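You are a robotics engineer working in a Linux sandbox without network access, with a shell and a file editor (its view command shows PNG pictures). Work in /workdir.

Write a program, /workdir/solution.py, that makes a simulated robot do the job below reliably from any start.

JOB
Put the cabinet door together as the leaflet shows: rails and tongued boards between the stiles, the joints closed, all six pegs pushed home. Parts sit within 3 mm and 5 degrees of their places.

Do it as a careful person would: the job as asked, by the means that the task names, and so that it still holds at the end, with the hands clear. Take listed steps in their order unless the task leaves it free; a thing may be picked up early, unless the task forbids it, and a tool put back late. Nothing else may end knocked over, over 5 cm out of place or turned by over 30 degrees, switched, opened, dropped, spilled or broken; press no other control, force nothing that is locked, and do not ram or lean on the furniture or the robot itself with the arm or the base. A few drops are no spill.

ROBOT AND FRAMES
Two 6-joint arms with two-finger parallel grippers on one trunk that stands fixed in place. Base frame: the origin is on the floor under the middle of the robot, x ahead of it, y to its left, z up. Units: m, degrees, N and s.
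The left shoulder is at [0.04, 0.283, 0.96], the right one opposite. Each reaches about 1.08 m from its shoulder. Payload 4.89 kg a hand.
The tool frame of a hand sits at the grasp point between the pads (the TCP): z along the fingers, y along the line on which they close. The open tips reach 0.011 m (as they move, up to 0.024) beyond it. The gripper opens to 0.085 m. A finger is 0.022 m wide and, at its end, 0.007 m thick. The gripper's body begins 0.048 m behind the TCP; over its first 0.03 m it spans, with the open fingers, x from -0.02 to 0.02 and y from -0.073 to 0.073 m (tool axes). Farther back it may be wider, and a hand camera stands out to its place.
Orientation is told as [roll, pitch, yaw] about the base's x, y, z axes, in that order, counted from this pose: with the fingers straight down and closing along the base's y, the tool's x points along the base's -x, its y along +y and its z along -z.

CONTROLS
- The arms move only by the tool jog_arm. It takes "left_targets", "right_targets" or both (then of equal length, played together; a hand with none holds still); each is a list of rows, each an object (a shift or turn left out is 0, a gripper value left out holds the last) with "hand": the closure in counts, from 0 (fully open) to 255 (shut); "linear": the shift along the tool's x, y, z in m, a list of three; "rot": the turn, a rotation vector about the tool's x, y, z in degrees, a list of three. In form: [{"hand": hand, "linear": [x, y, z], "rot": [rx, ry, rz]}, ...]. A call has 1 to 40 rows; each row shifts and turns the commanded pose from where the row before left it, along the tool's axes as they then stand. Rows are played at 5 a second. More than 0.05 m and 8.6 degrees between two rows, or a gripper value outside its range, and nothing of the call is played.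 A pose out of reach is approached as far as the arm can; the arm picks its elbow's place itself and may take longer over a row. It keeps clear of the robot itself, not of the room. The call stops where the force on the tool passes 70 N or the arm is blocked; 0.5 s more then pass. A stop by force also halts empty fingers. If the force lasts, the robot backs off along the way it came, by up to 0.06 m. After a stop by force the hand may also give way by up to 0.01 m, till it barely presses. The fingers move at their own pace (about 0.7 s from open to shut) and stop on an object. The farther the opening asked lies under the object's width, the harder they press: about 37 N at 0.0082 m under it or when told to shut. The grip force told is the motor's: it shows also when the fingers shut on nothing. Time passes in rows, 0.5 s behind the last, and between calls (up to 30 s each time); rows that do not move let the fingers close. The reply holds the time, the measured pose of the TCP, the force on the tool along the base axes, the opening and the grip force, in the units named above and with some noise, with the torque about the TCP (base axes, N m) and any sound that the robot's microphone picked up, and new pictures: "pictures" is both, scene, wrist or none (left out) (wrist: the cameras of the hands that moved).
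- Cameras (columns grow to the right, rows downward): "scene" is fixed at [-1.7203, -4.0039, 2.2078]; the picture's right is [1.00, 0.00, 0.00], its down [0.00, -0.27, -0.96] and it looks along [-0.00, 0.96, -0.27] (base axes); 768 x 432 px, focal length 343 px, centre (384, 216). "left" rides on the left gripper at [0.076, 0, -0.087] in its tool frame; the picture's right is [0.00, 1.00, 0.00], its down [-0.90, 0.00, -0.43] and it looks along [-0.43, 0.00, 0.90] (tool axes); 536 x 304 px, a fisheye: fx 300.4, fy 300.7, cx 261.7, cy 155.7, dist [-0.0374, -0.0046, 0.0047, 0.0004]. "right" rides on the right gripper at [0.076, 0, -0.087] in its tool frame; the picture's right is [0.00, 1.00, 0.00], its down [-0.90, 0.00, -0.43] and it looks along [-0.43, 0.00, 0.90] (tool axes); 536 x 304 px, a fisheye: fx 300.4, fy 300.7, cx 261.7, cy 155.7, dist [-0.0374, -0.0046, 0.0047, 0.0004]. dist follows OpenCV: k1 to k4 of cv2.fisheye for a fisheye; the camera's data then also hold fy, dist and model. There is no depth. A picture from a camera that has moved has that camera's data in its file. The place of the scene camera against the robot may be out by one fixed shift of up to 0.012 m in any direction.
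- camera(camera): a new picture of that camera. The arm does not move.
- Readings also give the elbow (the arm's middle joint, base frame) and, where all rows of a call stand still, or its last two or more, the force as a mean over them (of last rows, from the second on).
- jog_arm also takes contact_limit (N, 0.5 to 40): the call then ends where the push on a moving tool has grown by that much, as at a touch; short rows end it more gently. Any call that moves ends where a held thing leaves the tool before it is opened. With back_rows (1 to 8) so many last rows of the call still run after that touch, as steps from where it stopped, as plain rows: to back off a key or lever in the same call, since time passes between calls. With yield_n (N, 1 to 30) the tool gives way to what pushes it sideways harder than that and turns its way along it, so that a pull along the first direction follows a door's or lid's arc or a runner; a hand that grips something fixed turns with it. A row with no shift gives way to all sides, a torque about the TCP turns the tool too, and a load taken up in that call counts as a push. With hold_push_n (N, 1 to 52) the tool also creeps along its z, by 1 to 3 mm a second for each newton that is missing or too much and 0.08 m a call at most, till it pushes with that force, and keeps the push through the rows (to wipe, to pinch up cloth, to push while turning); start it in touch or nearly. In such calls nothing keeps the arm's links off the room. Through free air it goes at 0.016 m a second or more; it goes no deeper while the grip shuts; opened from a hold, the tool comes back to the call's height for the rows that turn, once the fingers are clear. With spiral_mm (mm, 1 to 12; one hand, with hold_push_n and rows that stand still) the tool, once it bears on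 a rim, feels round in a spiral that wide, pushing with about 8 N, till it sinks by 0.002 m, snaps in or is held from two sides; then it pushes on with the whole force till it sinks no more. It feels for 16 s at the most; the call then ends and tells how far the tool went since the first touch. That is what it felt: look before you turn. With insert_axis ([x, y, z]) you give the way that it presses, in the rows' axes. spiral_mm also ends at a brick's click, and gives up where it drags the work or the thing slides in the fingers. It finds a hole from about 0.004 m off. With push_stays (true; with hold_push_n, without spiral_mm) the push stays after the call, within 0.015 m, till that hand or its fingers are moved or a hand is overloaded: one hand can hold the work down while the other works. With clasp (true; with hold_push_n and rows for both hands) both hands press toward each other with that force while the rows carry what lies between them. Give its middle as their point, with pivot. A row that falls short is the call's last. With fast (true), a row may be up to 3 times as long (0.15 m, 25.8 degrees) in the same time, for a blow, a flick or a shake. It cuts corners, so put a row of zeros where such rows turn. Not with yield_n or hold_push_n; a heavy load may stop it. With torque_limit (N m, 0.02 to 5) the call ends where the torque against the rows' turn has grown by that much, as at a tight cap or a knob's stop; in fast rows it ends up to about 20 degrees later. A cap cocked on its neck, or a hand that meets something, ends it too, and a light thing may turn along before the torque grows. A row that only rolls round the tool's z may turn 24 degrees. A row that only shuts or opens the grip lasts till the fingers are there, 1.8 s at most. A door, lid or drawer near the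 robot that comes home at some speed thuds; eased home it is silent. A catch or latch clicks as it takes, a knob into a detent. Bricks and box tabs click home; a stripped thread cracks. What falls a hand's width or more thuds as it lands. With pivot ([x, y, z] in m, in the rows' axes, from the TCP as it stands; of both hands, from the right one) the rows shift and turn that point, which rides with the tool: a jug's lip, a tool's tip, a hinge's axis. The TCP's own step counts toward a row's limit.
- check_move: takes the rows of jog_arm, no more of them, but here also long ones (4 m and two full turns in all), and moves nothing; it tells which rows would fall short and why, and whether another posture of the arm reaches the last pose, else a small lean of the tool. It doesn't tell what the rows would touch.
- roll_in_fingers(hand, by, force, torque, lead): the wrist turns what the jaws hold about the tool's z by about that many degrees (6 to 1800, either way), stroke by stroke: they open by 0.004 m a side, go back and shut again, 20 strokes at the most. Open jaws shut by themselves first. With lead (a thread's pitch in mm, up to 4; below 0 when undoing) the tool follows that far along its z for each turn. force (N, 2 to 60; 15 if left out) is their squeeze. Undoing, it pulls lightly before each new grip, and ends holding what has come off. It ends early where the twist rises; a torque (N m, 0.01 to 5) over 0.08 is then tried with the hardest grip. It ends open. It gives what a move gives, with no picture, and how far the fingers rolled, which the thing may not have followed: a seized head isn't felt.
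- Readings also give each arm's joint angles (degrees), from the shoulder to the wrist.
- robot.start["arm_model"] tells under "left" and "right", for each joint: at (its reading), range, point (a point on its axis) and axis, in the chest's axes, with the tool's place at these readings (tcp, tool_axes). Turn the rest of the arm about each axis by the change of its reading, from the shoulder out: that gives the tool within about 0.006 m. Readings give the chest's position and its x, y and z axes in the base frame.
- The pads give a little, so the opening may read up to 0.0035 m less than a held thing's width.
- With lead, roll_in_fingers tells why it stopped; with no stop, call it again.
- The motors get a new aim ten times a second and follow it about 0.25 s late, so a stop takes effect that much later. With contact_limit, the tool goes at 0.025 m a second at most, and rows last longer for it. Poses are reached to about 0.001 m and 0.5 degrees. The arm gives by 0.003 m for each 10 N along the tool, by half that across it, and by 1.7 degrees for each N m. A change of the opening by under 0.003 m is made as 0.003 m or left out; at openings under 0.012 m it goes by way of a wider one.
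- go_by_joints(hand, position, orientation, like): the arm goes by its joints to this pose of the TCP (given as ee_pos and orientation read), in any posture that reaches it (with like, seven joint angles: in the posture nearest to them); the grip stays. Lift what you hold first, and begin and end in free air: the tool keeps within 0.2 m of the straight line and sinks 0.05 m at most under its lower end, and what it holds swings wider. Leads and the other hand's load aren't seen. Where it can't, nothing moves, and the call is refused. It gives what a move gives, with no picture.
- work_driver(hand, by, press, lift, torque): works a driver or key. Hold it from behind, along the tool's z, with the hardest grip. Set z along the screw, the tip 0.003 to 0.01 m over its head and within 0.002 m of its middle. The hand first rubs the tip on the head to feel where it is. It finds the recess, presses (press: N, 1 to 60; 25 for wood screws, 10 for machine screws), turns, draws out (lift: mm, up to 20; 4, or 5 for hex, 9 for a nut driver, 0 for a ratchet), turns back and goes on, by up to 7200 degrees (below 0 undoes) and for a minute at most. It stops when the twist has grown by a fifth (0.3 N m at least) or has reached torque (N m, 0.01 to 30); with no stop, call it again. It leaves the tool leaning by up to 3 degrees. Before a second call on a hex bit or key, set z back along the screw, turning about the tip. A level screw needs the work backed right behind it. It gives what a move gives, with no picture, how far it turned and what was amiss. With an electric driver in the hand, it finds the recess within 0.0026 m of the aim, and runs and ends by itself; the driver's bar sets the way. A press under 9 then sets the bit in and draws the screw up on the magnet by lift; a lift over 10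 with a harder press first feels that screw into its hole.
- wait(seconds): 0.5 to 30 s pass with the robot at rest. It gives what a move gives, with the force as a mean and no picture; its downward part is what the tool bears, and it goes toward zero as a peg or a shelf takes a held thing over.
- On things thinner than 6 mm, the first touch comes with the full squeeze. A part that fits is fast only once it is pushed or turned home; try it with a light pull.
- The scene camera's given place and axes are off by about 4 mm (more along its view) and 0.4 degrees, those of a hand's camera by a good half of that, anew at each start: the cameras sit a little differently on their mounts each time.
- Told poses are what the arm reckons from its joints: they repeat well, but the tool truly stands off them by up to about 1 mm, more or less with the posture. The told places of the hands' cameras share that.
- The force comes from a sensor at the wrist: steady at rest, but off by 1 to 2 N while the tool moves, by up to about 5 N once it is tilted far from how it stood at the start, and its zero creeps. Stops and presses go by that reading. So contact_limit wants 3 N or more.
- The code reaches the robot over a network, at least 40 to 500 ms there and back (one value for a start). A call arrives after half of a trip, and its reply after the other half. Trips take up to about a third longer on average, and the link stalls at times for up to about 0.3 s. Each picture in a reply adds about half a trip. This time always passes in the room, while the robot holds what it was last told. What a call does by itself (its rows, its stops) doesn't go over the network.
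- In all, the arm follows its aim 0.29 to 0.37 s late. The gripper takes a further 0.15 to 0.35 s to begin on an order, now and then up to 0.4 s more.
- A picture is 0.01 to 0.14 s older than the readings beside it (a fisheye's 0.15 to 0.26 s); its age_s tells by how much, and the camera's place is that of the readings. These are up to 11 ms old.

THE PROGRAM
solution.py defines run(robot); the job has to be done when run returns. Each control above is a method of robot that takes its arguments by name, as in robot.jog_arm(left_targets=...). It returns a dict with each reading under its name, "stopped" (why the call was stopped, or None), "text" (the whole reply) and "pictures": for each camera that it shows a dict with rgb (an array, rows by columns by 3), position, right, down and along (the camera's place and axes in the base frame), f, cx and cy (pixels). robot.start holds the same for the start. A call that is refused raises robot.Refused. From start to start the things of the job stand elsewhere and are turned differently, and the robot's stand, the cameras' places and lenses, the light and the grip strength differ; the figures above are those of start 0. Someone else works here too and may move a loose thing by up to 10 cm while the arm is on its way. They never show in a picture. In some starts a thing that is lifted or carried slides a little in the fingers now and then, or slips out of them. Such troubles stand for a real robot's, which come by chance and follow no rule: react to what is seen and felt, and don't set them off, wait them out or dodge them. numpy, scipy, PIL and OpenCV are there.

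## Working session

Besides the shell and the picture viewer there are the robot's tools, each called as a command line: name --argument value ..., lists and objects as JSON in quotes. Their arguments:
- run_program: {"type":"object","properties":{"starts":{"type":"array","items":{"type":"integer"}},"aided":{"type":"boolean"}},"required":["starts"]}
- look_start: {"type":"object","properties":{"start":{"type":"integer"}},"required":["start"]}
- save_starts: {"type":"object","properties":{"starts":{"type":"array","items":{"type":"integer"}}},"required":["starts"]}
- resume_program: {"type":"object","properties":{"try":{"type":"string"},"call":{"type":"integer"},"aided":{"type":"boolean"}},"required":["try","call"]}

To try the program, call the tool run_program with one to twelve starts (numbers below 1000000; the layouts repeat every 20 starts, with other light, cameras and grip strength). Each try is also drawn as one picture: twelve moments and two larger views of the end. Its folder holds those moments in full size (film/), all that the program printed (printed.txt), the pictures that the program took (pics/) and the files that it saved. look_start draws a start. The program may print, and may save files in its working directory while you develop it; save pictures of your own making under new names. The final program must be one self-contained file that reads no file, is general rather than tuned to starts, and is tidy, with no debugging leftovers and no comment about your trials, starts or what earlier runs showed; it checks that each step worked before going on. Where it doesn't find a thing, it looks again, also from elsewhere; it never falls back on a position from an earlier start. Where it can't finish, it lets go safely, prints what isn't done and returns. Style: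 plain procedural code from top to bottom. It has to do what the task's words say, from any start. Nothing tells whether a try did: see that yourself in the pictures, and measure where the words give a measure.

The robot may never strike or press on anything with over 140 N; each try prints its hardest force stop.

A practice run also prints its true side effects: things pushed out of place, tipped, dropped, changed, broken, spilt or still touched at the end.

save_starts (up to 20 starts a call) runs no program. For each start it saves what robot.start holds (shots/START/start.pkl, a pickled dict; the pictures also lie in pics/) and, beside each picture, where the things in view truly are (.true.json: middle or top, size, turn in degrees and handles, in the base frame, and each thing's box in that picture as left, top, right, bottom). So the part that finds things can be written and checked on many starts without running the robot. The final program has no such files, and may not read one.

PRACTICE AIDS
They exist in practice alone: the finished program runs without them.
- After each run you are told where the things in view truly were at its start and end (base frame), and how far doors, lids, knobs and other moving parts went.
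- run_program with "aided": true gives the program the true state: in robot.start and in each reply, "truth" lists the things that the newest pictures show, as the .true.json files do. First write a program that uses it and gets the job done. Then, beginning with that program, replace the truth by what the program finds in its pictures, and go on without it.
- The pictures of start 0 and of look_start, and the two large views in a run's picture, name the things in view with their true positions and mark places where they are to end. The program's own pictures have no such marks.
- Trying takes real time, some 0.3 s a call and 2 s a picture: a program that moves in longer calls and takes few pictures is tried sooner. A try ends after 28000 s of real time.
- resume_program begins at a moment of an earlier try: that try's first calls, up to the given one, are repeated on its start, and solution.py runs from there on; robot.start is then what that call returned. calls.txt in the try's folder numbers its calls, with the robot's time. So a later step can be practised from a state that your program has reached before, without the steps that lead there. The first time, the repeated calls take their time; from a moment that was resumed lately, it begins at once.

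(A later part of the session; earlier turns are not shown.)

```bash
cd /workdir && cat src/40_find.py src/50_handle.py
```

```text
# ---------------------------------------------------------------- finding the parts

CLEAR_SIGHT = np.array([-np.sin(15 * DEGREE), 0, np.cos(15 * DEGREE)])
GOOD_MATCH, FAIR_MATCH, POOR_MATCH = 0.6, 0.42, 0.2


def take_view(hand):
    picture = S.robot.camera(camera=hand)["pictures"][hand]
    return make_view(picture, hand, tool_pose(hand), opening(hand))


def viewpoint(point, height, hands=HANDS, swivel=0.0, least_lean=0):
    """The hand and the most upright pose from which a camera at this height has a clear sight of a point."""
    heights = height_map(S.parts)
    hands = sorted(hands, key=lambda hand: np.linalg.norm(point - ARM_BASE[hand]))
    for lean, hand in itertools.product(np.arange(least_lean, 45, 8) * DEGREE, hands):
        frame = leaning_frame(S.ahead + swivel, lean, bearing(point - ARM_BASE[hand]))
        ray = frame[:3, :3] @ CLEAR_SIGHT
        frame[:3, 3] = point + ray * height / ray[2] - frame[:3, :3] @ CAMERA
        if slack(hand, frame) > 0.01 and clearance(frame, hand_points(OPEN), heights) > 0.02:
            return hand, frame
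    return None


def views_of(point, height, **how):
    """A view of a point on the bench as a list, which is empty where no arm gets there."""
    found = viewpoint(point, height, **how)
    if not found:
        return []
    travel(*found)
    return [take_view(found[0])]


def plausible(views, part):
    """Whether the part could lie at its pose, and a stile has or lacks the knob there as it should."""
    if covered(known_parts(part), to_world(part.pose, part.points - 0.008 * part.normals)).mean() > 0.3:
        return False
    if not part.kind.endswith("stile"):
        return True
    shades = shade(views, part, [KNOB, (-KNOB[0], -KNOB[1], KNOB[2])])
    return shades[0] < 0.6 if part.kind == "knobbed stile" else np.all(shades > 0.6)


def search(views, centre, radius, least=GOOD_MATCH):
    """Looks for all lost parts in these views, the long ones first."""
    for kind in SIZE:
        lost = [part for part in parts_of(kind) if part.lost and part.offset is None]
        if not lost:
            continue
        free = exposed(lost[0], [part for part in S.parts if part.offset is not None and lost[0] is S.door])
        model, finds = replace(lost[0], points=lost[0].points[free], normals=lost[0].normals[free]), []
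        for pose, flip in itertools.product(likely_poses(views, model, centre, radius, len(lost) + 4),
                                            (0, np.pi) if kind.endswith("stile") else (0,)):
            trial = replace(model, pose=pose + [0, 0, flip])
            fit(views, [trial], known_parts())
            share, shown = match(views, trial, known_parts())
            if share > least and shown > 0.5:
                finds.append((share, trial))
        for _, trial in sorted(finds, key=lambda find: -find[0]):
            if lost and plausible(views, trial):
                part = min(lost, key=lambda p: np.linalg.norm(p.pose[:2] - trial.pose[:2]))
                part.pose, part.lost = trial.pose, False
                lost.remove(part)
        move_along()


def update(views, parts, focus=None):
    """Refits those of the parts that these views show well. Those that are not where they were count as lost."""
    for part in sorted((p for p in parts if not p.lost and p.offset is None), key=lambda p: p is not focus):
        before, least = part.pose, 0.12 if part is focus else 0.35
        if any(len(visible_outline(view, part, known_parts())[0]) > least * len(part.points) for view in views):
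            fit(views, [part], known_parts(part))
            share, shown = match(views, part, known_parts())
            if share < FAIR_MATCH:
                part.pose, part.lost = before, shown > 0.5 or part is focus
        elif part is focus:
            part.lost = True
    move_along()


def sweep(sides):
    """Views of the near and the far half of the bench, at these distances to the left of the kit's middle."""
    views = []
    for i, side in enumerate(sides):
        for depth, lean in ((-0.13, -12), (0.14, 8))[::(-1) ** i]:
            views += views_of(S.middle + turn(S.ahead) @ [depth, side, 0], 0.4, least_lean=lean)
    return views


def find_lost():
    """Looks again for the lost parts: where they last lay, then from other sides, then all over the bench."""
    for swivel, height in ((0, 0.32), (50 * DEGREE, 0.28), (-50 * DEGREE, 0.36)):
        for part in S.parts:
            views = views_of(centre_of(part), height, swivel=swivel) if part.lost else []
            if views:
                update(views, S.parts)
                search(views, centre_of(part), 0.2)
    if any(part.lost for part in S.parts):
        views = sweep((0.3, 0.1, -0.1, -0.3))
        update(views, S.parts)
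        search(views, S.middle, 0.65)
    for part in S.parts:
        if part.lost:
            raise Trouble(f"a {part.kind} is not to be found")


def find_edge(views):
    """The bench's near edge: the bearing of its inward normal, and its distance from the robot."""
    corners = np.concatenate([corners_of(part) for part in known_parts()])
    step, middle = 0.003, corners.mean(0)
    grid = plane_grid(middle, 0.6, step, 0)
    colours, best = mosaic(views, grid), (0, S.ahead, (corners @ heading(S.ahead)).min())
    for ahead in S.ahead + np.arange(-25, 25, 0.5) * DEGREE:
        inward, along = heading(ahead), heading(ahead + np.pi / 2)
        depths = (corners @ inward).min() + np.arange(-0.18, 0.006, step)
        points = depths[:, None, None] * inward + (middle @ along + np.arange(-0.35, 0.35, 0.01))[:, None] * along
        rows = np.stack([sample(colours[..., c], (points - grid[0, 0])[..., :2] / step) for c in range(3)], -1)
        contrast = np.median(np.nan_to_num(np.linalg.norm(rows[2:] - rows[:-2], axis=-1)), axis=1)
        best = max(best, (contrast.max(), ahead, depths[contrast.argmax() + 1]))
    return best[1:]


def map_bench(views):
    """Notes where parts may be laid down, and where the leaflet and other strange things stand."""
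    S.ahead, S.edge = find_edge(views)
    origin, step = [0, 0, S.ahead], 0.005
    S.hub = to_world(origin, [S.edge + 0.03, to_local(origin, S.middle)[1], 0])
    corners = to_local(origin, np.concatenate([corners_of(part) for part in known_parts()]))
    (_, right, _), (far, left, _) = corners.min(0), corners.max(0)
    grid = plane_grid(S.middle, 0.75, step, 0)
    depth, side, _ = np.moveaxis(to_local(origin, grid), -1, 0)
    light = np.nan_to_num(mosaic(views, grid)[..., 1:].mean(-1))
    bare = (depth > S.edge + 0.04) & (cv2.dilate(covered(known_parts(), grid).astype(np.uint8), np.ones((11, 11))) == 0)
    usual = np.median(light[bare & (depth < far) & (side > right) & (side < left)])
    for _ in range(13):
        if abs(np.median(light[(depth > S.edge + 0.02) & (depth < far) & (np.abs(side - right + 0.015) < step)]) - usual) < 0.4:
            right -= 0.01
    S.off_bench = np.ones(MAP_SHAPE, np.uint8)
    paint(S.off_bench, to_world(origin, box_corners(((S.edge - 0.005, right, 0), (far + 0.04, left + 0.02, 0)))), 0)
    bright = cv2.morphologyEx((bare & (light > usual + 0.45)).astype(np.uint8), cv2.MORPH_CLOSE, np.ones((9, 9)))
    bright = cv2.morphologyEx(bright, cv2.MORPH_OPEN, np.ones((5, 5)))
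    count, labels = cv2.connectedComponents(cv2.dilate(bright, np.ones((9, 9))))
    for label in range(1, count):
        paint(S.obstacles, grid[labels * bright == label], TALL)
    S.obstacles = cv2.dilate(S.obstacles, np.ones((11, 11)))


def feel_bench():
    """Measures the bench's height by touching a free spot with the shut fingers."""
    hand = min(HANDS, key=lambda h: np.linalg.norm(S.middle - ARM_BASE[h]))
    spots = plane_grid(S.middle, 0.2, 0.02, 0).reshape(-1, 3)
    for spot in sorted(spots, key=lambda point: np.linalg.norm(point - S.hub - 0.1 * heading(S.ahead))):
        frame = tool_frame(spot + finger_reach(SHUT) * UP, S.ahead)
        on_bench = not S.off_bench[map_cells(spot + box_corners(post(0, 0, 0.03, 0)))].any()
        if on_bench and slack(hand, frame) > 0.03 and not covered(S.parts, spot + box_points(post(0, 0, 0.035, 0), 0.01)).any():
            travel(hand, shifted(frame, 0.07 * UP), SHUT)
            if touch_down(hand, frame):
                height = S.aim[hand][2, 3] - finger_reach(SHUT)
                S.bench = height if abs(height - S.bench) < 0.008 else S.bench
            go(hand, shifted(frame, 0.07 * UP))
            return


def look_here(hand, part):
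    """Refits a part, and what else is in sight, from where the hand stands."""
    view = take_view(hand)
    update([view], S.parts, part)
    if part.lost:
        raise Trouble(f"the {part.kind} is not where it was")
    return view


def survey():
    """Finds the parts and the bench, and measures how the cameras sit on the hands."""
    views = sweep([0.0])
    search(views, S.middle, 0.45, least=0.1)
    stiles = [centre_of(part) for part in known_parts() if part.kind.endswith("stile")]
    if stiles:
        S.ahead, _ = find_edge(views)
        S.middle = to_world([0, 0, S.ahead], [0.82, np.mean(stiles, 0) @ heading(S.ahead + np.pi / 2), 0])
    views += sweep([0.26]) + sweep([-0.12, -0.32])
    search(views, S.middle, 0.65, least=0.1)
    if not known_parts():
        raise Trouble("no part of the door is in sight")
    fit(views, known_parts(), calibrate=True, reaches=(0.007, 0.005, 0.004, 0.003, 0.002))
    for part in known_parts():
        part.lost = part.kind.endswith("stile") or match(views, part, known_parts())[0] < GOOD_MATCH
    search(views, S.middle, 0.65)
    find_lost()
    map_bench(views)
    for hand in HANDS[::-1]:
        for swivel, height in ((85, 0.21), (0, 0.19), (-85, 0.21)):
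            views += views_of(centre_of(parts_of("knobbed stile")[0]), height, hands=[hand], swivel=swivel * DEGREE)
    feel_bench()
    fit(views, S.parts, calibrate=True, reaches=(0.004, 0.003, 0.002, 0.002))


# ---------------------------------------------------------------- moving loose parts

TIP_GAP = 0.0035
CARRY_GRIPS = {"rail": (0, -0.02, 0.02, -0.04, 0.04), "board": (0, -0.02, 0.02, -0.04, 0.04),
               "plain stile": (0, -0.018, 0.018, -0.035, 0.035), "knobbed stile": (0.005, -0.015, 0.025, -0.03)}


def footprint(kind, along=0.0, across=0.0):
    length, width, _ = SIZE[kind]
    return grown(((-length / 2, -width / 2, 0), (length / 2, width / 2, 0)), along, across)


def elbow_room(kind, pose):
    """Points all over the place that a part and the fingers at it take up."""
    return to_world(pose, box_points(footprint(kind, 0.012, 0.026), 0.008))


def reaches(hand, frames):
    """Whether the hand gets to these poses, and to the places above them from which it comes."""
    return (slack(hand, frames) > 0) & (slack(hand, shifted(frames, HOVER * UP)) > 0)


@functools.lru_cache
def grasps_of(kind, offsets):
    """Poses of the tool, in a part's frame, that take it across its width, and how awkward each is."""
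    frames, costs, width = [], [], SIZE[kind][1]
    for offset, lean, yaw in itertools.product(offsets, np.array([0, 8, -8, 16, -16, 24, -24, 32, -32]) * DEGREE, (0, np.pi)):
        frame = tool_frame(np.zeros(3), yaw, lean)
        tip_height = TIP_GAP + FINGER_HALF * abs(np.sin(lean))
        frame[:3, 3] = [offset, 0, 0.013] + frame[:3, 2] * ((0.013 - tip_height) / np.cos(lean) - finger_reach(width))
        frames.append(frame)
        costs.append(abs(offset - offsets[0]) / 0.025 + abs(lean) / (10 * DEGREE))
    alone, frames = new_part(kind, (0, 0, 0)), np.array(frames)
    free = clearance(part_frame(alone.pose) @ frames, hand_points(width + 0.014), height_map([alone])) > 0.002
    return frames[free], np.array(costs)[free]


def openings_at(hand, kind, pose, grasps, heights):
    """For each grasp, the opening with which the hand gets at a part in this pose, or 0."""
    frames = part_frame(pose) @ grasps
    fits, widths = reaches(hand, frames), np.zeros(len(frames))
    fits[fits] = clearance(shifted(frames[fits], HOVER * UP), hand_points(OPEN), heights) > 0
    for width in SIZE[kind][1] + np.array([0.009, 0.015, 0.024]):
        fits[fits] = clearance(frames[fits], hand_points(width), heights) > 0.002
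        widths[fits] = width
    return widths


def best_grasp(part, start, goals, heights, hands=HANDS, offsets=None, known=None):
    """The handiest grasp that serves both at the start and at one of the goals, or None.

    known holds the openings at poses that have been tried before.
    """
    grasps, costs = grasps_of(part.kind, offsets or CARRY_GRIPS[part.kind])
    best, known = None, {} if known is None else known
    for hand, goal in itertools.product(hands, goals):
        for pose in (start, goal):
            if (hand, *pose) not in known:
                known[(hand, *pose)] = openings_at(hand, part.kind, pose, grasps, heights)
            if not known[(hand, *pose)].any():
                break
        else:
            total = costs.copy()
            for pose in (start, goal):
                frames, widths = part_frame(pose) @ grasps, known[(hand, *pose)]
                total += np.where(widths > 0, 50 * (SIZE[part.kind][1] + 0.024 - widths), np.inf)
                total += 0.3 * np.abs(posture(hand, frames)[3]) - 30 * np.minimum(slack(hand, frames), 0.03)
            i = total.argmin()
            if total[i] < (best.cost if best else np.inf):
                best = SimpleNamespace(hand=hand, grasp=grasps[i], goal=np.array(goal), cost=total[i], action=carry,
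                                       widths=(known[(hand, *start)][i], known[(hand, *goal)][i]))
    return best


def best_drag(part, goal, heights):
    """A way to draw a part along the bench with a finger tip on its top, or None."""
    if abs(wrap(goal[2] - part.pose[2])) > 1e-6:
        return None
    shift = np.array([*(goal[:2] - part.pose[:2]), 0])
    steps = np.linspace(0, 1, int(np.linalg.norm(shift) / 0.015) + 2)[:, None] * shift
    swept = to_world(part.pose, box_points(footprint(part.kind), 0.012)) + steps[1:, None]
    if heights[map_cells(swept)].any():
        return None
    top, own = to_world(part.pose, [0, 0, SIZE[part.kind][2]]), height_map([part])
    for lean, hand, swivel in itertools.product(np.array([0, 15, 25, 35, 42, 48]) * DEGREE, HANDS, (0, np.pi / 2, -np.pi / 2)):
        toward = bearing(top - ARM_BASE[hand])
        frame = tip_pose(top, toward + swivel, lean, toward)
        frames = shifted(np.repeat([frame], len(steps), 0), steps)
        if (reaches(hand, frames).all() and clearance(frame, hand_points(SHUT), own) > -0.002
                and clearance(frames, hand_points(SHUT), heights).min() > 0.004):
            return SimpleNamespace(hand=hand, frame=shifted(frame, -top), goal=np.array(goal), action=drag)
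    return None


def hover_over(part, hand, frame, alone=True):
    """Brings the hand over the pose at which it is to meet a part, and checks that the part still lies there."""
    before = part.pose
    travel(hand, shifted(frame, HOVER * UP), alone=alone)
    view = look_here(hand, part)
    moved = relative(before, part.pose)
    if np.hypot(*moved[:2]) > 0.008 or abs(moved[2]) > 4 * DEGREE:
        raise Trouble(f"the {part.kind} has moved")
    return view


def close_in(hand, frame, width):
    """Lowers the fingers to a pose beside a part; backs off if they land on something."""
    set_fingers(hand, width)
    if not go(hand, frame, 0.005, contact_limit=7):
        go(hand, shifted(frame, HOVER * UP))
        raise Trouble("the fingers landed on something")


def let_go(hand, width):
    set_fingers(hand, width)
    S.held[hand] = None
    go(hand, shifted(S.aim[hand], HOVER * UP), 0.02)


def grip(part, plan, alone=True):
    """Takes hold of a part where it lies, and sees how it sits in the fingers."""
    hand, width = plan.hand, SIZE[part.kind][1]
    hover_over(part, hand, part_frame(part.pose) @ plan.grasp, alone)
    close_in(hand, part_frame(part.pose) @ plan.grasp, plan.widths[0])
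    set_fingers(hand, SHUT)
    views = [take_view(hand)]
    fit(views, [part], known_parts(part), reaches=(0.003, 0.002))
    if not -0.004 < opening(hand) - width < 0.002 or match(views, part, known_parts())[0] < POOR_MATCH:
        part.lost = True
        let_go(hand, plan.widths[0])
        raise Trouble(f"the {part.kind} is not in the fingers as it should be")
    pose = tool_pose(hand)
    pose[2, 3] = S.aim[hand][2, 3]
    take_hold(hand, part, np.linalg.inv(part_frame(part.pose)) @ pose)


def lay_down(hand, pose, width):
    """Carries the held part to a pose and lets go of it, unless it lands on something. Tells whether it did let go."""
    part, target = S.held[hand].part, part_frame(pose) @ S.held[hand].grasp
    travel(hand, shifted(target, 0.025 * UP))
    go(hand, target, 0.003, contact_limit=9)
    if S.aim[hand][2, 3] - target[2, 3] > 0.008 and holds(hand):
        return False
    part.pose = pose
    let_go(hand, width)
    set_fingers(hand, OPEN)
    look_here(hand, part)
    return True


def carry(part, plan):
    """Lifts a part and lays it down at the plan's goal. If something is in the way there, it goes back."""
    grip(part, plan)
    if not lay_down(plan.hand, plan.goal, plan.widths[1]):
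        lay_down(plan.hand, part.pose, plan.widths[0])
        S.scene = to_world(plan.goal, [0, 0, 0])
        raise Trouble(f"something lies where the {part.kind} should go")


def pose_in_hand(hand):
    frame = tool_pose(hand) @ np.linalg.inv(S.held[hand].grasp)
    return np.array([*frame[:2, 3], bearing(frame[:3, 0])])


def drag(part, plan):
    """Draws a part along the bench with a finger tip on its top."""
    hand, lift = plan.hand, SIZE[part.kind][2] * UP
    hover_over(part, hand, shifted(plan.frame, centre_of(part) + lift))
    set_fingers(hand, SHUT)
    if not touch_down(hand, shifted(plan.frame, centre_of(part) + lift)):
        part.lost = True
        raise Trouble(f"the finger missed the {part.kind}")
    pressed = shifted(S.aim[hand], -0.002 * UP)
    drawn = shifted(pressed, [*(plan.goal[:2] - part.pose[:2]), 0])
    move(hand, [pressed] + line(hand, pressed, drawn, 0.008))
    part.pose = plan.goal
    go(hand, shifted(S.aim[hand], HOVER * UP), 0.02)
    set_fingers(hand, OPEN)
    look_here(hand, part)


def spots_for(part, barred, goal_yaw):
    """Poses at which a part would lie on the bench, with a margin to the barred cells of the map."""
    depths, sides = np.meshgrid(np.arange(-0.3, 0.3, 0.01), np.arange(-0.6, 0.6, 0.025))
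    grid = S.middle + np.stack([depths, sides, 0 * sides], -1).reshape(-1, 3) @ turn(S.ahead).T
    barred = (barred > 0) | (S.off_bench > 0)
    grid, outline, spots = grid[~barred[map_cells(grid)]], box_points(footprint(part.kind, 0.012, 0.016), 0.02), []
    for yaw in (part.pose[2], *(goal_yaw + np.arange(12) * np.pi / 6)):
        free = ~barred[map_cells(grid[:, None] + outline @ turn(yaw).T)].any(1)
        spots += [(x, y, yaw) for x, y, _ in grid[free]]
    return np.reshape(spots, (-1, 3))


def remoteness(spots):
    """How far these spots lie beyond the easy reach of the nearer arm."""
    distance = np.min([np.linalg.norm(spots[..., :2] - ARM_BASE[hand][:2], axis=-1) for hand in HANDS], axis=0)
    return np.maximum(distance - 0.86, 0)


def staging_move(part, goals, heights, known):
    """A move to a spot from which the part can be carried to a goal, or else to one within easier reach."""
    spots = spots_for(part, heights, goals[0][2])
    away = np.linalg.norm(spots[:, :2] - part.pose[:2], axis=1)
    costs = away + 0.5 * np.linalg.norm(spots[:, :2] - goals[0][:2], axis=1) + 3 * remoteness(spots)
    if not best_grasp(part, part.pose, [part.pose], heights, known=known):
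        costs[spots[:, 2] != part.pose[2]] = np.inf
    spots = [spots[i] for i in np.argsort(costs)[:1500] if costs[i] < np.inf and away[i] > 0.015]
    for direct, spot in itertools.product((True, False), spots):
        if best_grasp(part, spot, goals if direct else [spot], heights, known=known):
            plan = best_grasp(part, part.pose, [spot], heights, known=known) or best_drag(part, spot, heights)
            if plan:
                return plan
    return None


def set_aside(part, place):
    """Moves a loose part off a place, to where it stays out of the way for longest."""
    heights, goal_yaw = height_map(parts_but(part)), S.site[2] + (np.pi if part.kind.endswith("stile") else np.pi / 2)
    barred, needed = heights.copy(), np.zeros(MAP_SHAPE, np.uint8)
    paint(barred, place, TALL)
    for urgency, (kind, seat) in enumerate([step for step in S.steps if step[0] != "knobbed stile"][::-1]):
        for out in (0, FEEDS[kind].start):
            paint(needed, elbow_room(kind, compose(S.site, np.add(seat, (0, out, 0)))), 8 + urgency)
    spots, outline, known = spots_for(part, barred, goal_yaw), box_points(footprint(part.kind, 0.005, 0.005), 0.025), {}
    costs = np.array([0.06 * needed[map_cells(to_world(spot, outline))].max() for spot in spots])
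    costs += 0.5 * np.linalg.norm(spots[:, :2] - part.pose[:2], axis=1) + 2 * remoteness(spots)
    costs += 0.03 * np.abs(wrap(spots[:, 2] - goal_yaw))
    for spot in spots[np.argsort(costs)]:
        plan = best_grasp(part, part.pose, [spot], heights, known=known) or best_drag(part, spot, heights)
        if plan:
            return plan.action(part, plan)
    raise Trouble(f"no room to set the {part.kind} aside")


def bring(part, goals):
    """Lays a part down at one of these poses, which all take up the same place, after clearing that place."""
    place = elbow_room(part.kind, goals[0])
    for other in parts_but(part, S.door, *parts_of("peg block")):
        if covered([other], place).any():
            set_aside(other, place)
    for _ in range(4):
        heights, known = height_map(parts_but(part)), {}
        plan = best_grasp(part, part.pose, goals, heights, known=known)
        if plan:
            return carry(part, plan)
        plan = staging_move(part, goals, heights, known)
        if not plan:
            break
        plan.action(part, plan)
    raise Trouble(f"no way to bring the {part.kind} to its place")
```

```bash
cd /workdir && cat src/60_fit.py
```

```text
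# ---------------------------------------------------------------- joining the parts

# Where the parts belong, in the frame of the plain stile.
SEATS = {
    "rail": [(x, 0.082, np.pi / 2) for x in JOINTS],
    "board": [(x, 0.082, np.pi / 2) for x in (0.100, 0.048, -0.100, -0.048)],
    "knobbed stile": [(0, 0.164, np.pi)],
}
# start: how far out from its seat a part is laid down. gate: how far out it is when it catches on a corner.
# end: how far out the fingers let go of it. grips: where they hold it. face, top: how far from its middle and
# how high the face is that is then pressed. width, force: the opening and the push for that.
# sag: how far the hand bears down for each newton, against riding up.
FEEDS = {
    "rail": SimpleNamespace(start=0.040, gate=0.027, end=0.0, grips=(0.04, -0.04, 0.025, -0.025),
                            face=0.090, top=TENON_TOP, width=0.013, force=52, sag=0.00011),
    "board": SimpleNamespace(start=0.144, gate=0.120, end=0.070, grips=(0.04, -0.04),
                             face=0.068, top=TENON_TIP, width=0.020, force=38, sag=0.00011),
    "knobbed stile": SimpleNamespace(start=0.040, gate=0.027, end=0.012, grips=(-0.036, 0.036, -0.05),
                                     face=0.022, top=0.022, width=0.016, force=52, sag=0.00019),
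}
BACKING_WIDTH, SPREAD_WIDTH = 0.07, 0.034
GIVE = 0.0007  # m for each newton, of both arms together


def choose_site():
    """Picks the plain stile's place along the bench's near edge: clear of the peg block and handy for both arms."""
    yard = Part("yard", np.zeros(3), [((-0.199, -0.05, 0), (0.199, 0.23, 0))], None, None)
    outlines = [(part, to_world(part.pose, part.points)) for part in S.parts if not part.kind.endswith("stile")]
    best = np.inf, None
    for side in np.arange(-0.25, 0.25, 0.005):
        yard.pose = compose([*S.hub[:2], S.ahead - np.pi / 2], (side, 0.005, 0))
        cost = max(np.linalg.norm(centre_of(yard) - ARM_BASE[hand]) for hand in HANDS)
        cost += sum(1 if part.kind == "peg block" else 0.02 for part, points in outlines if covered([yard], points).any())
        best = min(best, (cost, tuple(yard.pose)))
    S.site = np.array(best[1])
    S.hub = to_world(S.site, [0, 0.06, 0])


def lay_stile():
    off = relative(S.site, S.door.pose)
    if np.hypot(*off[:2]) > 0.006 or abs(off[2]) > 2 * DEGREE:
        bring(S.door, [S.site])


def outward():
    """The direction from the plain stile toward the knobbed one."""
    return heading(S.door.pose[2] + np.pi / 2)


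def seat_poses(kind, seat, side=0.0, out=0.0):
    """The poses of a part that stands so far off its seat; rails and boards fit either way round."""
    flips = (0,) if kind.endswith("stile") else (0, np.pi)
    return [compose(S.door.pose, np.add(seat, (side, out, flip))) for flip in flips]


def seat_pose(part, seat, side=0.0, out=0.0):
    return min(seat_poses(part.kind, seat, side, out), key=lambda pose: abs(wrap(pose[2] - part.pose[2])))


def seat_error(part, seat):
    """How far a part stands from its seat: along the stile, out from it, and in its turn."""
    error = relative(S.door.pose, part.pose) - seat
    error[2] = wrap(error[2], 2 * np.pi if part.kind.endswith("stile") else np.pi)
    return error


def in_line(part, seat):
    """Whether a part lies on the way along which it slides into its seat."""
    side, out, turned = seat_error(part, seat)
    return abs(side) < 0.008 and -0.005 < out < FEEDS[part.kind].start + 0.007 and abs(turned) < 5 * DEGREE


def pressing_hand(x):
    """The hand that works on the far side of the door at this place along the stile."""
    return min(HANDS, key=lambda hand: np.linalg.norm(to_world(S.door.pose, [x, 0.2, 0]) - ARM_BASE[hand]))


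def most_upright(hand, frames):
    """The first of these poses that the hand reaches with ease, or else the one that it reaches best."""
    return max(frames, key=lambda f: min(slack(hand, f), slack(hand, shifted(f, HOVER * UP)), 0.01))


def finger_pose(x, face, lean, width, top=None):
    """The tool's pose at which its finger tips just touch the back of the plain stile,
    or, from the far side, a face of this height."""
    frame = tool_frame(np.zeros(3), np.pi / 2, lean)
    height = TIP_GAP + FINGER_HALF * np.sin(lean)
    if top is None:
        y = face - FINGER_HALF * np.cos(lean)
    else:
        y = face + FINGER_HALF / np.cos(lean) + (top - height) * np.tan(lean)
    frame[:3, 3] = [x, y, height] - frame[:3, 2] * finger_reach(width)
    return part_frame(S.door.pose) @ frame


def backing_pose(hand, x, offset, busy):
    """Where a hand can stand at the plain stile, with a finger to each side of x, while the other works at the busy poses.

    The offset counts from the stile's back. If the hand stands well already, it stays.
    """
    busy, heights, options = [*busy, *shifted(busy, HOVER * UP)], height_map(parts_of("peg block")), []
    for shift, lean in itertools.product((0, 0.015, 0.028), (27, 34, 20, 12, 41)):
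        frame = shifted(finger_pose(np.clip(x - shift * SIDE[hand], -0.132, 0.132), -0.022, lean * DEGREE, BACKING_WIDTH), offset)
        frames = np.array([frame, shifted(frame, HOVER * UP - 0.008 * outward())])
        room = min(arm_gap(hand, frames, busy), slack(hand, frames).min(), 0.008)
        room -= 0.1 * (clearance(frame, hand_points(BACKING_WIDTH), heights) < 0)
        stays = bool(S.backing) and np.abs(frame - S.backing.frame).max() < 0.007 and room > 0.002
        options.append((stays, room, frame))
    return max(options, key=lambda option: option[:2])[::2]


def take_positions(hand, busy, width, x, lead=-0.001, on_top=False):
    """Brings one hand over the first of the poses at which it is to work, and the other one to the plain stile.

    That one stands behind the stile and pushes it forward by lead, or else holds it down from above.
    """
    offset, retreat = (0.04 * outward() + 0.011 * UP, 0.015 * UP) if on_top else (lead * outward(), -(0.009 + lead) * outward())
    backer = OTHER[hand]
    stays, frame = backing_pose(backer, x, offset, busy)
    if not stays:
        stand_back(backer)
    travel(hand, shifted(busy[0], HOVER * UP), width, alone=False)
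    if not S.backing:
        travel(backer, shifted(frame, retreat + HOVER * UP), BACKING_WIDTH, alone=False)
        close_in(backer, shifted(frame, retreat), BACKING_WIDTH)
    S.backing = SimpleNamespace(hand=backer, frame=frame, retreat=retreat)
    go(backer, frame, 0.004)


def relocate(views, part, poses):
    """Fits a part from where it should be, then from other poses, and keeps the one that the views bear out best."""
    trials, before = [], part.pose
    for part.pose in poses:
        fit(views, [part], known_parts(part))
        share, shown = match(views, part, known_parts())
        if share > (GOOD_MATCH if trials else FAIR_MATCH):
            trials.append((share + 0.5 * (shown > 0), tuple(part.pose)))
        trials.append((0, tuple(before)))
        if share > 0.75 and shown > 0:
            break
    score, pose = max(trials)
    part.pose, part.lost = np.array(pose), score == 0


def relocate_door(views):
    relocate(views, S.door, [compose(S.door.pose, (x, y, 0)) for x in (0, -0.007, 0.007) for y in (0, -0.007, 0.007)])
    move_along()
    if S.door.lost:
        raise Trouble("the door is not where it was")


def true_up(views, others):
    """Takes the door's pose from the plain stile alone, as the rails may stand a little askew."""
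    stile = new_part("plain stile", S.door.pose)
    fit(views, [stile], [replace(S.door, boxes=S.door.boxes[1:]), *others], reaches=(0.004, 0.003, 0.002, 0.002))
    S.door.pose = stile.pose


def inspect(part, seat):
    """Looks at a part and the door together, so that they are measured against each other."""
    way, out, offset = FEEDS[part.kind], seat_error(part, seat)[1], relative(S.door.pose, part.pose)
    shifts = sorted(np.arange(0, way.start + 0.01, 0.007) - out, key=abs)
    for swivel in np.array([0, 40, -40]) * DEGREE:
        middle = to_world(S.door.pose, [seat[0], 0.07 + out / 2, 0])
        views = views_of(middle, 0.24, hands=[pressing_hand(seat[0])], swivel=swivel)
        relocate_door(views)
        relocate(views, part, [compose(S.door.pose, offset + [0, shift, 0]) for shift in shifts])
        if not part.lost:
            true_up(views, [part])
            part.offset = relative(S.door.pose, part.pose) if seat_error(part, seat)[1] < way.gate - 0.004 else None
            return update(views, parts_but(part, S.door))
    part.offset = None
    raise Trouble(f"the {part.kind} is not where it was")


def widen_gap(hand, seat):
    """Spreads the fingers between an outer board and the middle rail, at both ends, so that the inner board finds room."""
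    frames = [finger_pose(seat[0] + 0.0005 * np.sign(seat[0]), 0.115, lean * DEGREE, SPREAD_WIDTH, 0.01) for lean in (0, 8, 16, 24)]
    far = most_upright(hand, shifted(frames, 0.004 * UP))
    near = shifted(far, -0.07 * outward())
    travel(hand, shifted(near, HOVER * UP), 0.014)
    close_in(hand, near, 0.014)
    for width, onward in ((SPREAD_WIDTH - 0.002, far), (SPREAD_WIDTH, shifted(far, HOVER * UP))):
        set_fingers(hand, width)
        set_fingers(hand, 0.02)
        go(hand, onward, 0.012)


def slide(hand, seat, offsets, sag=0.0, **options):
    """Slides the held part through these offsets (side, out) from its seat, and tells the push that it then meets."""
    held, frames, before = S.held[hand], [S.aim[hand]], tool_force(hand)
    for offset in offsets:
        corner = shifted(part_frame(seat_pose(held.part, seat, *offset)) @ held.grasp, -sag * UP)
        frames += [frames[-1]] + line(hand, frames[-1], corner, 0.004)
    arrived = move(hand, frames[2:], **options)
    held.part.pose = pose_in_hand(hand)
    return (tool_force(hand) - before) @ outward() if arrived else np.inf


def thread_board(hand, seat):
    """Leads a board past the corners of its neighbours, and tells whether that worked.

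    The outer board of a bay passes with room to spare and is then laid against its rail. The inner one feels for its gap.
    """
    way, outer = FEEDS["board"], np.sign(seat[0]) / 1000
    if abs(seat[0]) > 0.07:
        path = [(-3 * outer, way.start), (-3 * outer, way.gate - 0.006), (1.5 * outer, way.gate - 0.008), (outer, way.end)]
        return slide(hand, seat, path, contact_limit=15) < 10
    for side in outer * np.array([0, 0.9, -0.9, 1.8, -1.8]):
        slide(hand, seat, [(side, way.gate + 0.012)], contact_limit=10)
        if slide(hand, seat, [(side, way.gate - 0.01)]) < 4.5:
            return slide(hand, seat, [(side, way.end)], contact_limit=15) < 10
    return False


def take_for_sliding(part, seat, out, on_top=False):
    """Grips a part that is to slide until it stands so far out from its seat, with the other hand at the door."""
    hand, way, goal = pressing_hand(seat[0]), FEEDS[part.kind], seat_pose(part, seat, 0, out)
    grips = tuple(g for g in way.grips if g * heading(goal[2]) @ outward() > -0.01)
    plan = best_grasp(part, part.pose, [goal], height_map(parts_but(part, S.door)), [hand], grips)
    if not plan:
        raise Trouble(f"no grasp to slide the {part.kind}")
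    busy = [part_frame(pose) @ plan.grasp for pose in (part.pose, goal)]
    take_positions(hand, busy, OPEN, to_local(S.door.pose, busy[1][:3, 3])[0], on_top=on_top)
    door, plan.widths = S.door.pose, np.minimum(plan.widths, SIZE[part.kind][1] + 0.015)
    grip(part, plan, alone=False)
    S.door.pose = door
    return hand


def feed(part, seat, side):
    """Slides a part that lies in front of its seat toward it, and tells whether it is ready to be pressed home."""
    way, ready = FEEDS[part.kind], True
    hand = take_for_sliding(part, seat, way.end)
    if part.kind == "board":
        ready = thread_board(hand, seat)
    else:
        slide(hand, seat, [(side, way.start - 0.002), (side, way.end)], 0.0008, contact_limit=25)
    side, out, _ = seat_error(part, seat)
    caught = not ready and out > way.gate - 0.014
    if caught:
        slide(hand, seat, [(side, way.start)], contact_limit=15)
    let_go(hand, SIZE[part.kind][1] + 0.007)
    part.offset = None if caught else relative(S.door.pose, part.pose)
    if caught and abs(seat[0]) < 0.07:
        widen_gap(hand, seat)
    return ready


def draw_back(part, seat):
    """Pulls a part that has caught on its way in back to where it started."""
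    start = FEEDS[part.kind].start
    hand = take_for_sliding(part, seat, start, on_top=True)
    slide(hand, seat, [(seat_error(part, seat)[0], start + 0.005), (0, start)])
    let_go(hand, SIZE[part.kind][1] + 0.007)


def press(part, seat, x, out, force):
    """Pushes a part that stands at most so far out toward its seat, against the other hand, until the push has this force.

    The other hand first makes up for what the door has given way so far. A firm push also sets the part square.
    """
    hand, way = pressing_hand(x), FEEDS[part.kind]
    lead = np.clip(0.002 - relative(S.site, compose(S.door.pose, (x, 0, 0)))[1], 0, 0.004)
    face, rest = seat[1] + way.face + lead + 0.007, out if out < 0.04 else 0.005
    far, near = (most_upright(hand, [finger_pose(x, face + gap, lean * DEGREE, way.width, way.top) for lean in (0, 8, 16, 24, 30)])
                 for gap in (out, rest))
    take_positions(hand, [far, near, shifted(near, -(rest + 0.007) * outward())], way.width, x, lead)
    close_in(hand, far, way.width)
    idle, push, depth, arrived = tool_force(hand), 0, 0, True
    if rest < out:
        go(hand, near, 0.005, contact_limit=10)
    start = S.aim[hand]
    while arrived and push < force - 4 and depth < rest + 0.02 + GIVE * force:
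        depth += min(GIVE * (force - push), 0.022)
        sag = way.sag * min(push + 12, force)
        arrived = go(hand, shifted(start, -depth * outward() - sag * UP), 0.0045)
        push = max((tool_force(hand) - idle) @ outward(), 0)
    free = shifted(S.aim[hand], (0.007 + GIVE * push) * outward())
    free[2, 3] = start[2, 3]
    move(hand, line(hand, S.aim[hand], free, 0.006) + [free] + line(hand, free, shifted(free, HOVER * UP), 0.025))
    part.pose = seat_pose(part, seat)
    part.offset = relative(S.door.pose, part.pose)


def square_rails():
    """Presses again on any rail whose free tenon has been pushed aside."""
    for _ in range(5):
        views = views_of(to_world(S.door.pose, [0, 0.075, 0]), 0.24)
        relocate_door(views)
        true_up(views, [])
        rails = [new_part("rail", compose(S.door.pose, seat)) for seat in SEATS["rail"]]
        fit(views, rails, [new_part("plain stile", S.door.pose)], reaches=(0.005, 0.004, 0.003, 0.002))
        errors = [seat_error(rail, seat) for rail, seat in zip(rails, SEATS["rail"])]
        offsets = [side - TENON_HOLE * turned for side, _, turned in errors]
        worst = np.abs(offsets).argmax()
        if abs(offsets[worst]) < 0.0012:
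            return
        press(rails[worst], SEATS["rail"][worst], JOINTS[worst] + offsets[worst], 0.001, 56)


def join(part, seat):
    """From now on the part counts as a piece of the door."""
    door = S.door
    part.pose = compose(door.pose, seat)
    points, normals = to_local(door.pose, to_world(part.pose, part.points)), part.normals @ turn(seat[2]).T
    own, new = exposed(door, [part]), exposed(part, [door])
    door.points = np.concatenate([door.points[own], points[new]])
    door.normals = np.concatenate([door.normals[own], normals[new]])
    for box in part.boxes:
        corners = to_local(door.pose, to_world(part.pose, box_corners(box)))
        door.boxes.append((corners.min(0), corners.max(0)))
    S.parts.remove(part)


def fit_part(kind, seat):
    """Brings the nearest part of a kind into a seat, and sees that it is home and square.

    The knobbed stile has three joints, and if a push on its middle is not enough, it is walked in end by end.
    """
    way, sides, force, at_end = FEEDS[kind], itertools.cycle((0, 0.0012, -0.0012)), 48, False
    front = to_world(S.door.pose, [seat[0], seat[1] + way.start / 2, 0])
    part = min(parts_of(kind), key=lambda p: np.linalg.norm(centre_of(p) - front))
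    for _ in range(20):
        if in_line(part, seat) or part.offset is not None:
            inspect(part, seat)
        side, out, turned = seat_error(part, seat)
        joints = np.array(JOINTS[::2] if kind == "knobbed stile" else seat[:1])
        gaps = out + (joints - seat[0]) * turned
        askew = {"rail": abs(turned) > 0.5 * DEGREE, "board": False, "knobbed stile": abs(side) > 0.0016}[kind]
        if not in_line(part, seat) and part.offset is None:
            bring(part, seat_poses(kind, seat, -0.003 * np.sign(seat[0]) * (abs(seat[0]) == 0.1), way.start))
        elif out > way.start - 0.007:
            if feed(part, seat, next(sides)):
                press(part, seat, seat[0], 0.003 + (way.end if kind == "board" else way.gate), way.force)
        elif gaps.max() > way.gate - 0.002 or not in_line(part, seat):
            draw_back(part, seat)
        elif gaps.max() > 0.0008 or askew:
            at_end = kind == "knobbed stile" and (gaps.max() > 0.003 or not at_end)
            force = min(force + 2, 60)
            press(part, seat, 0.88 * joints[gaps.argmax()] if at_end else seat[0], max(gaps.max(), 0), force)
        else:
            return join(part, seat)
    raise Trouble(f"the {kind} does not go home")
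```

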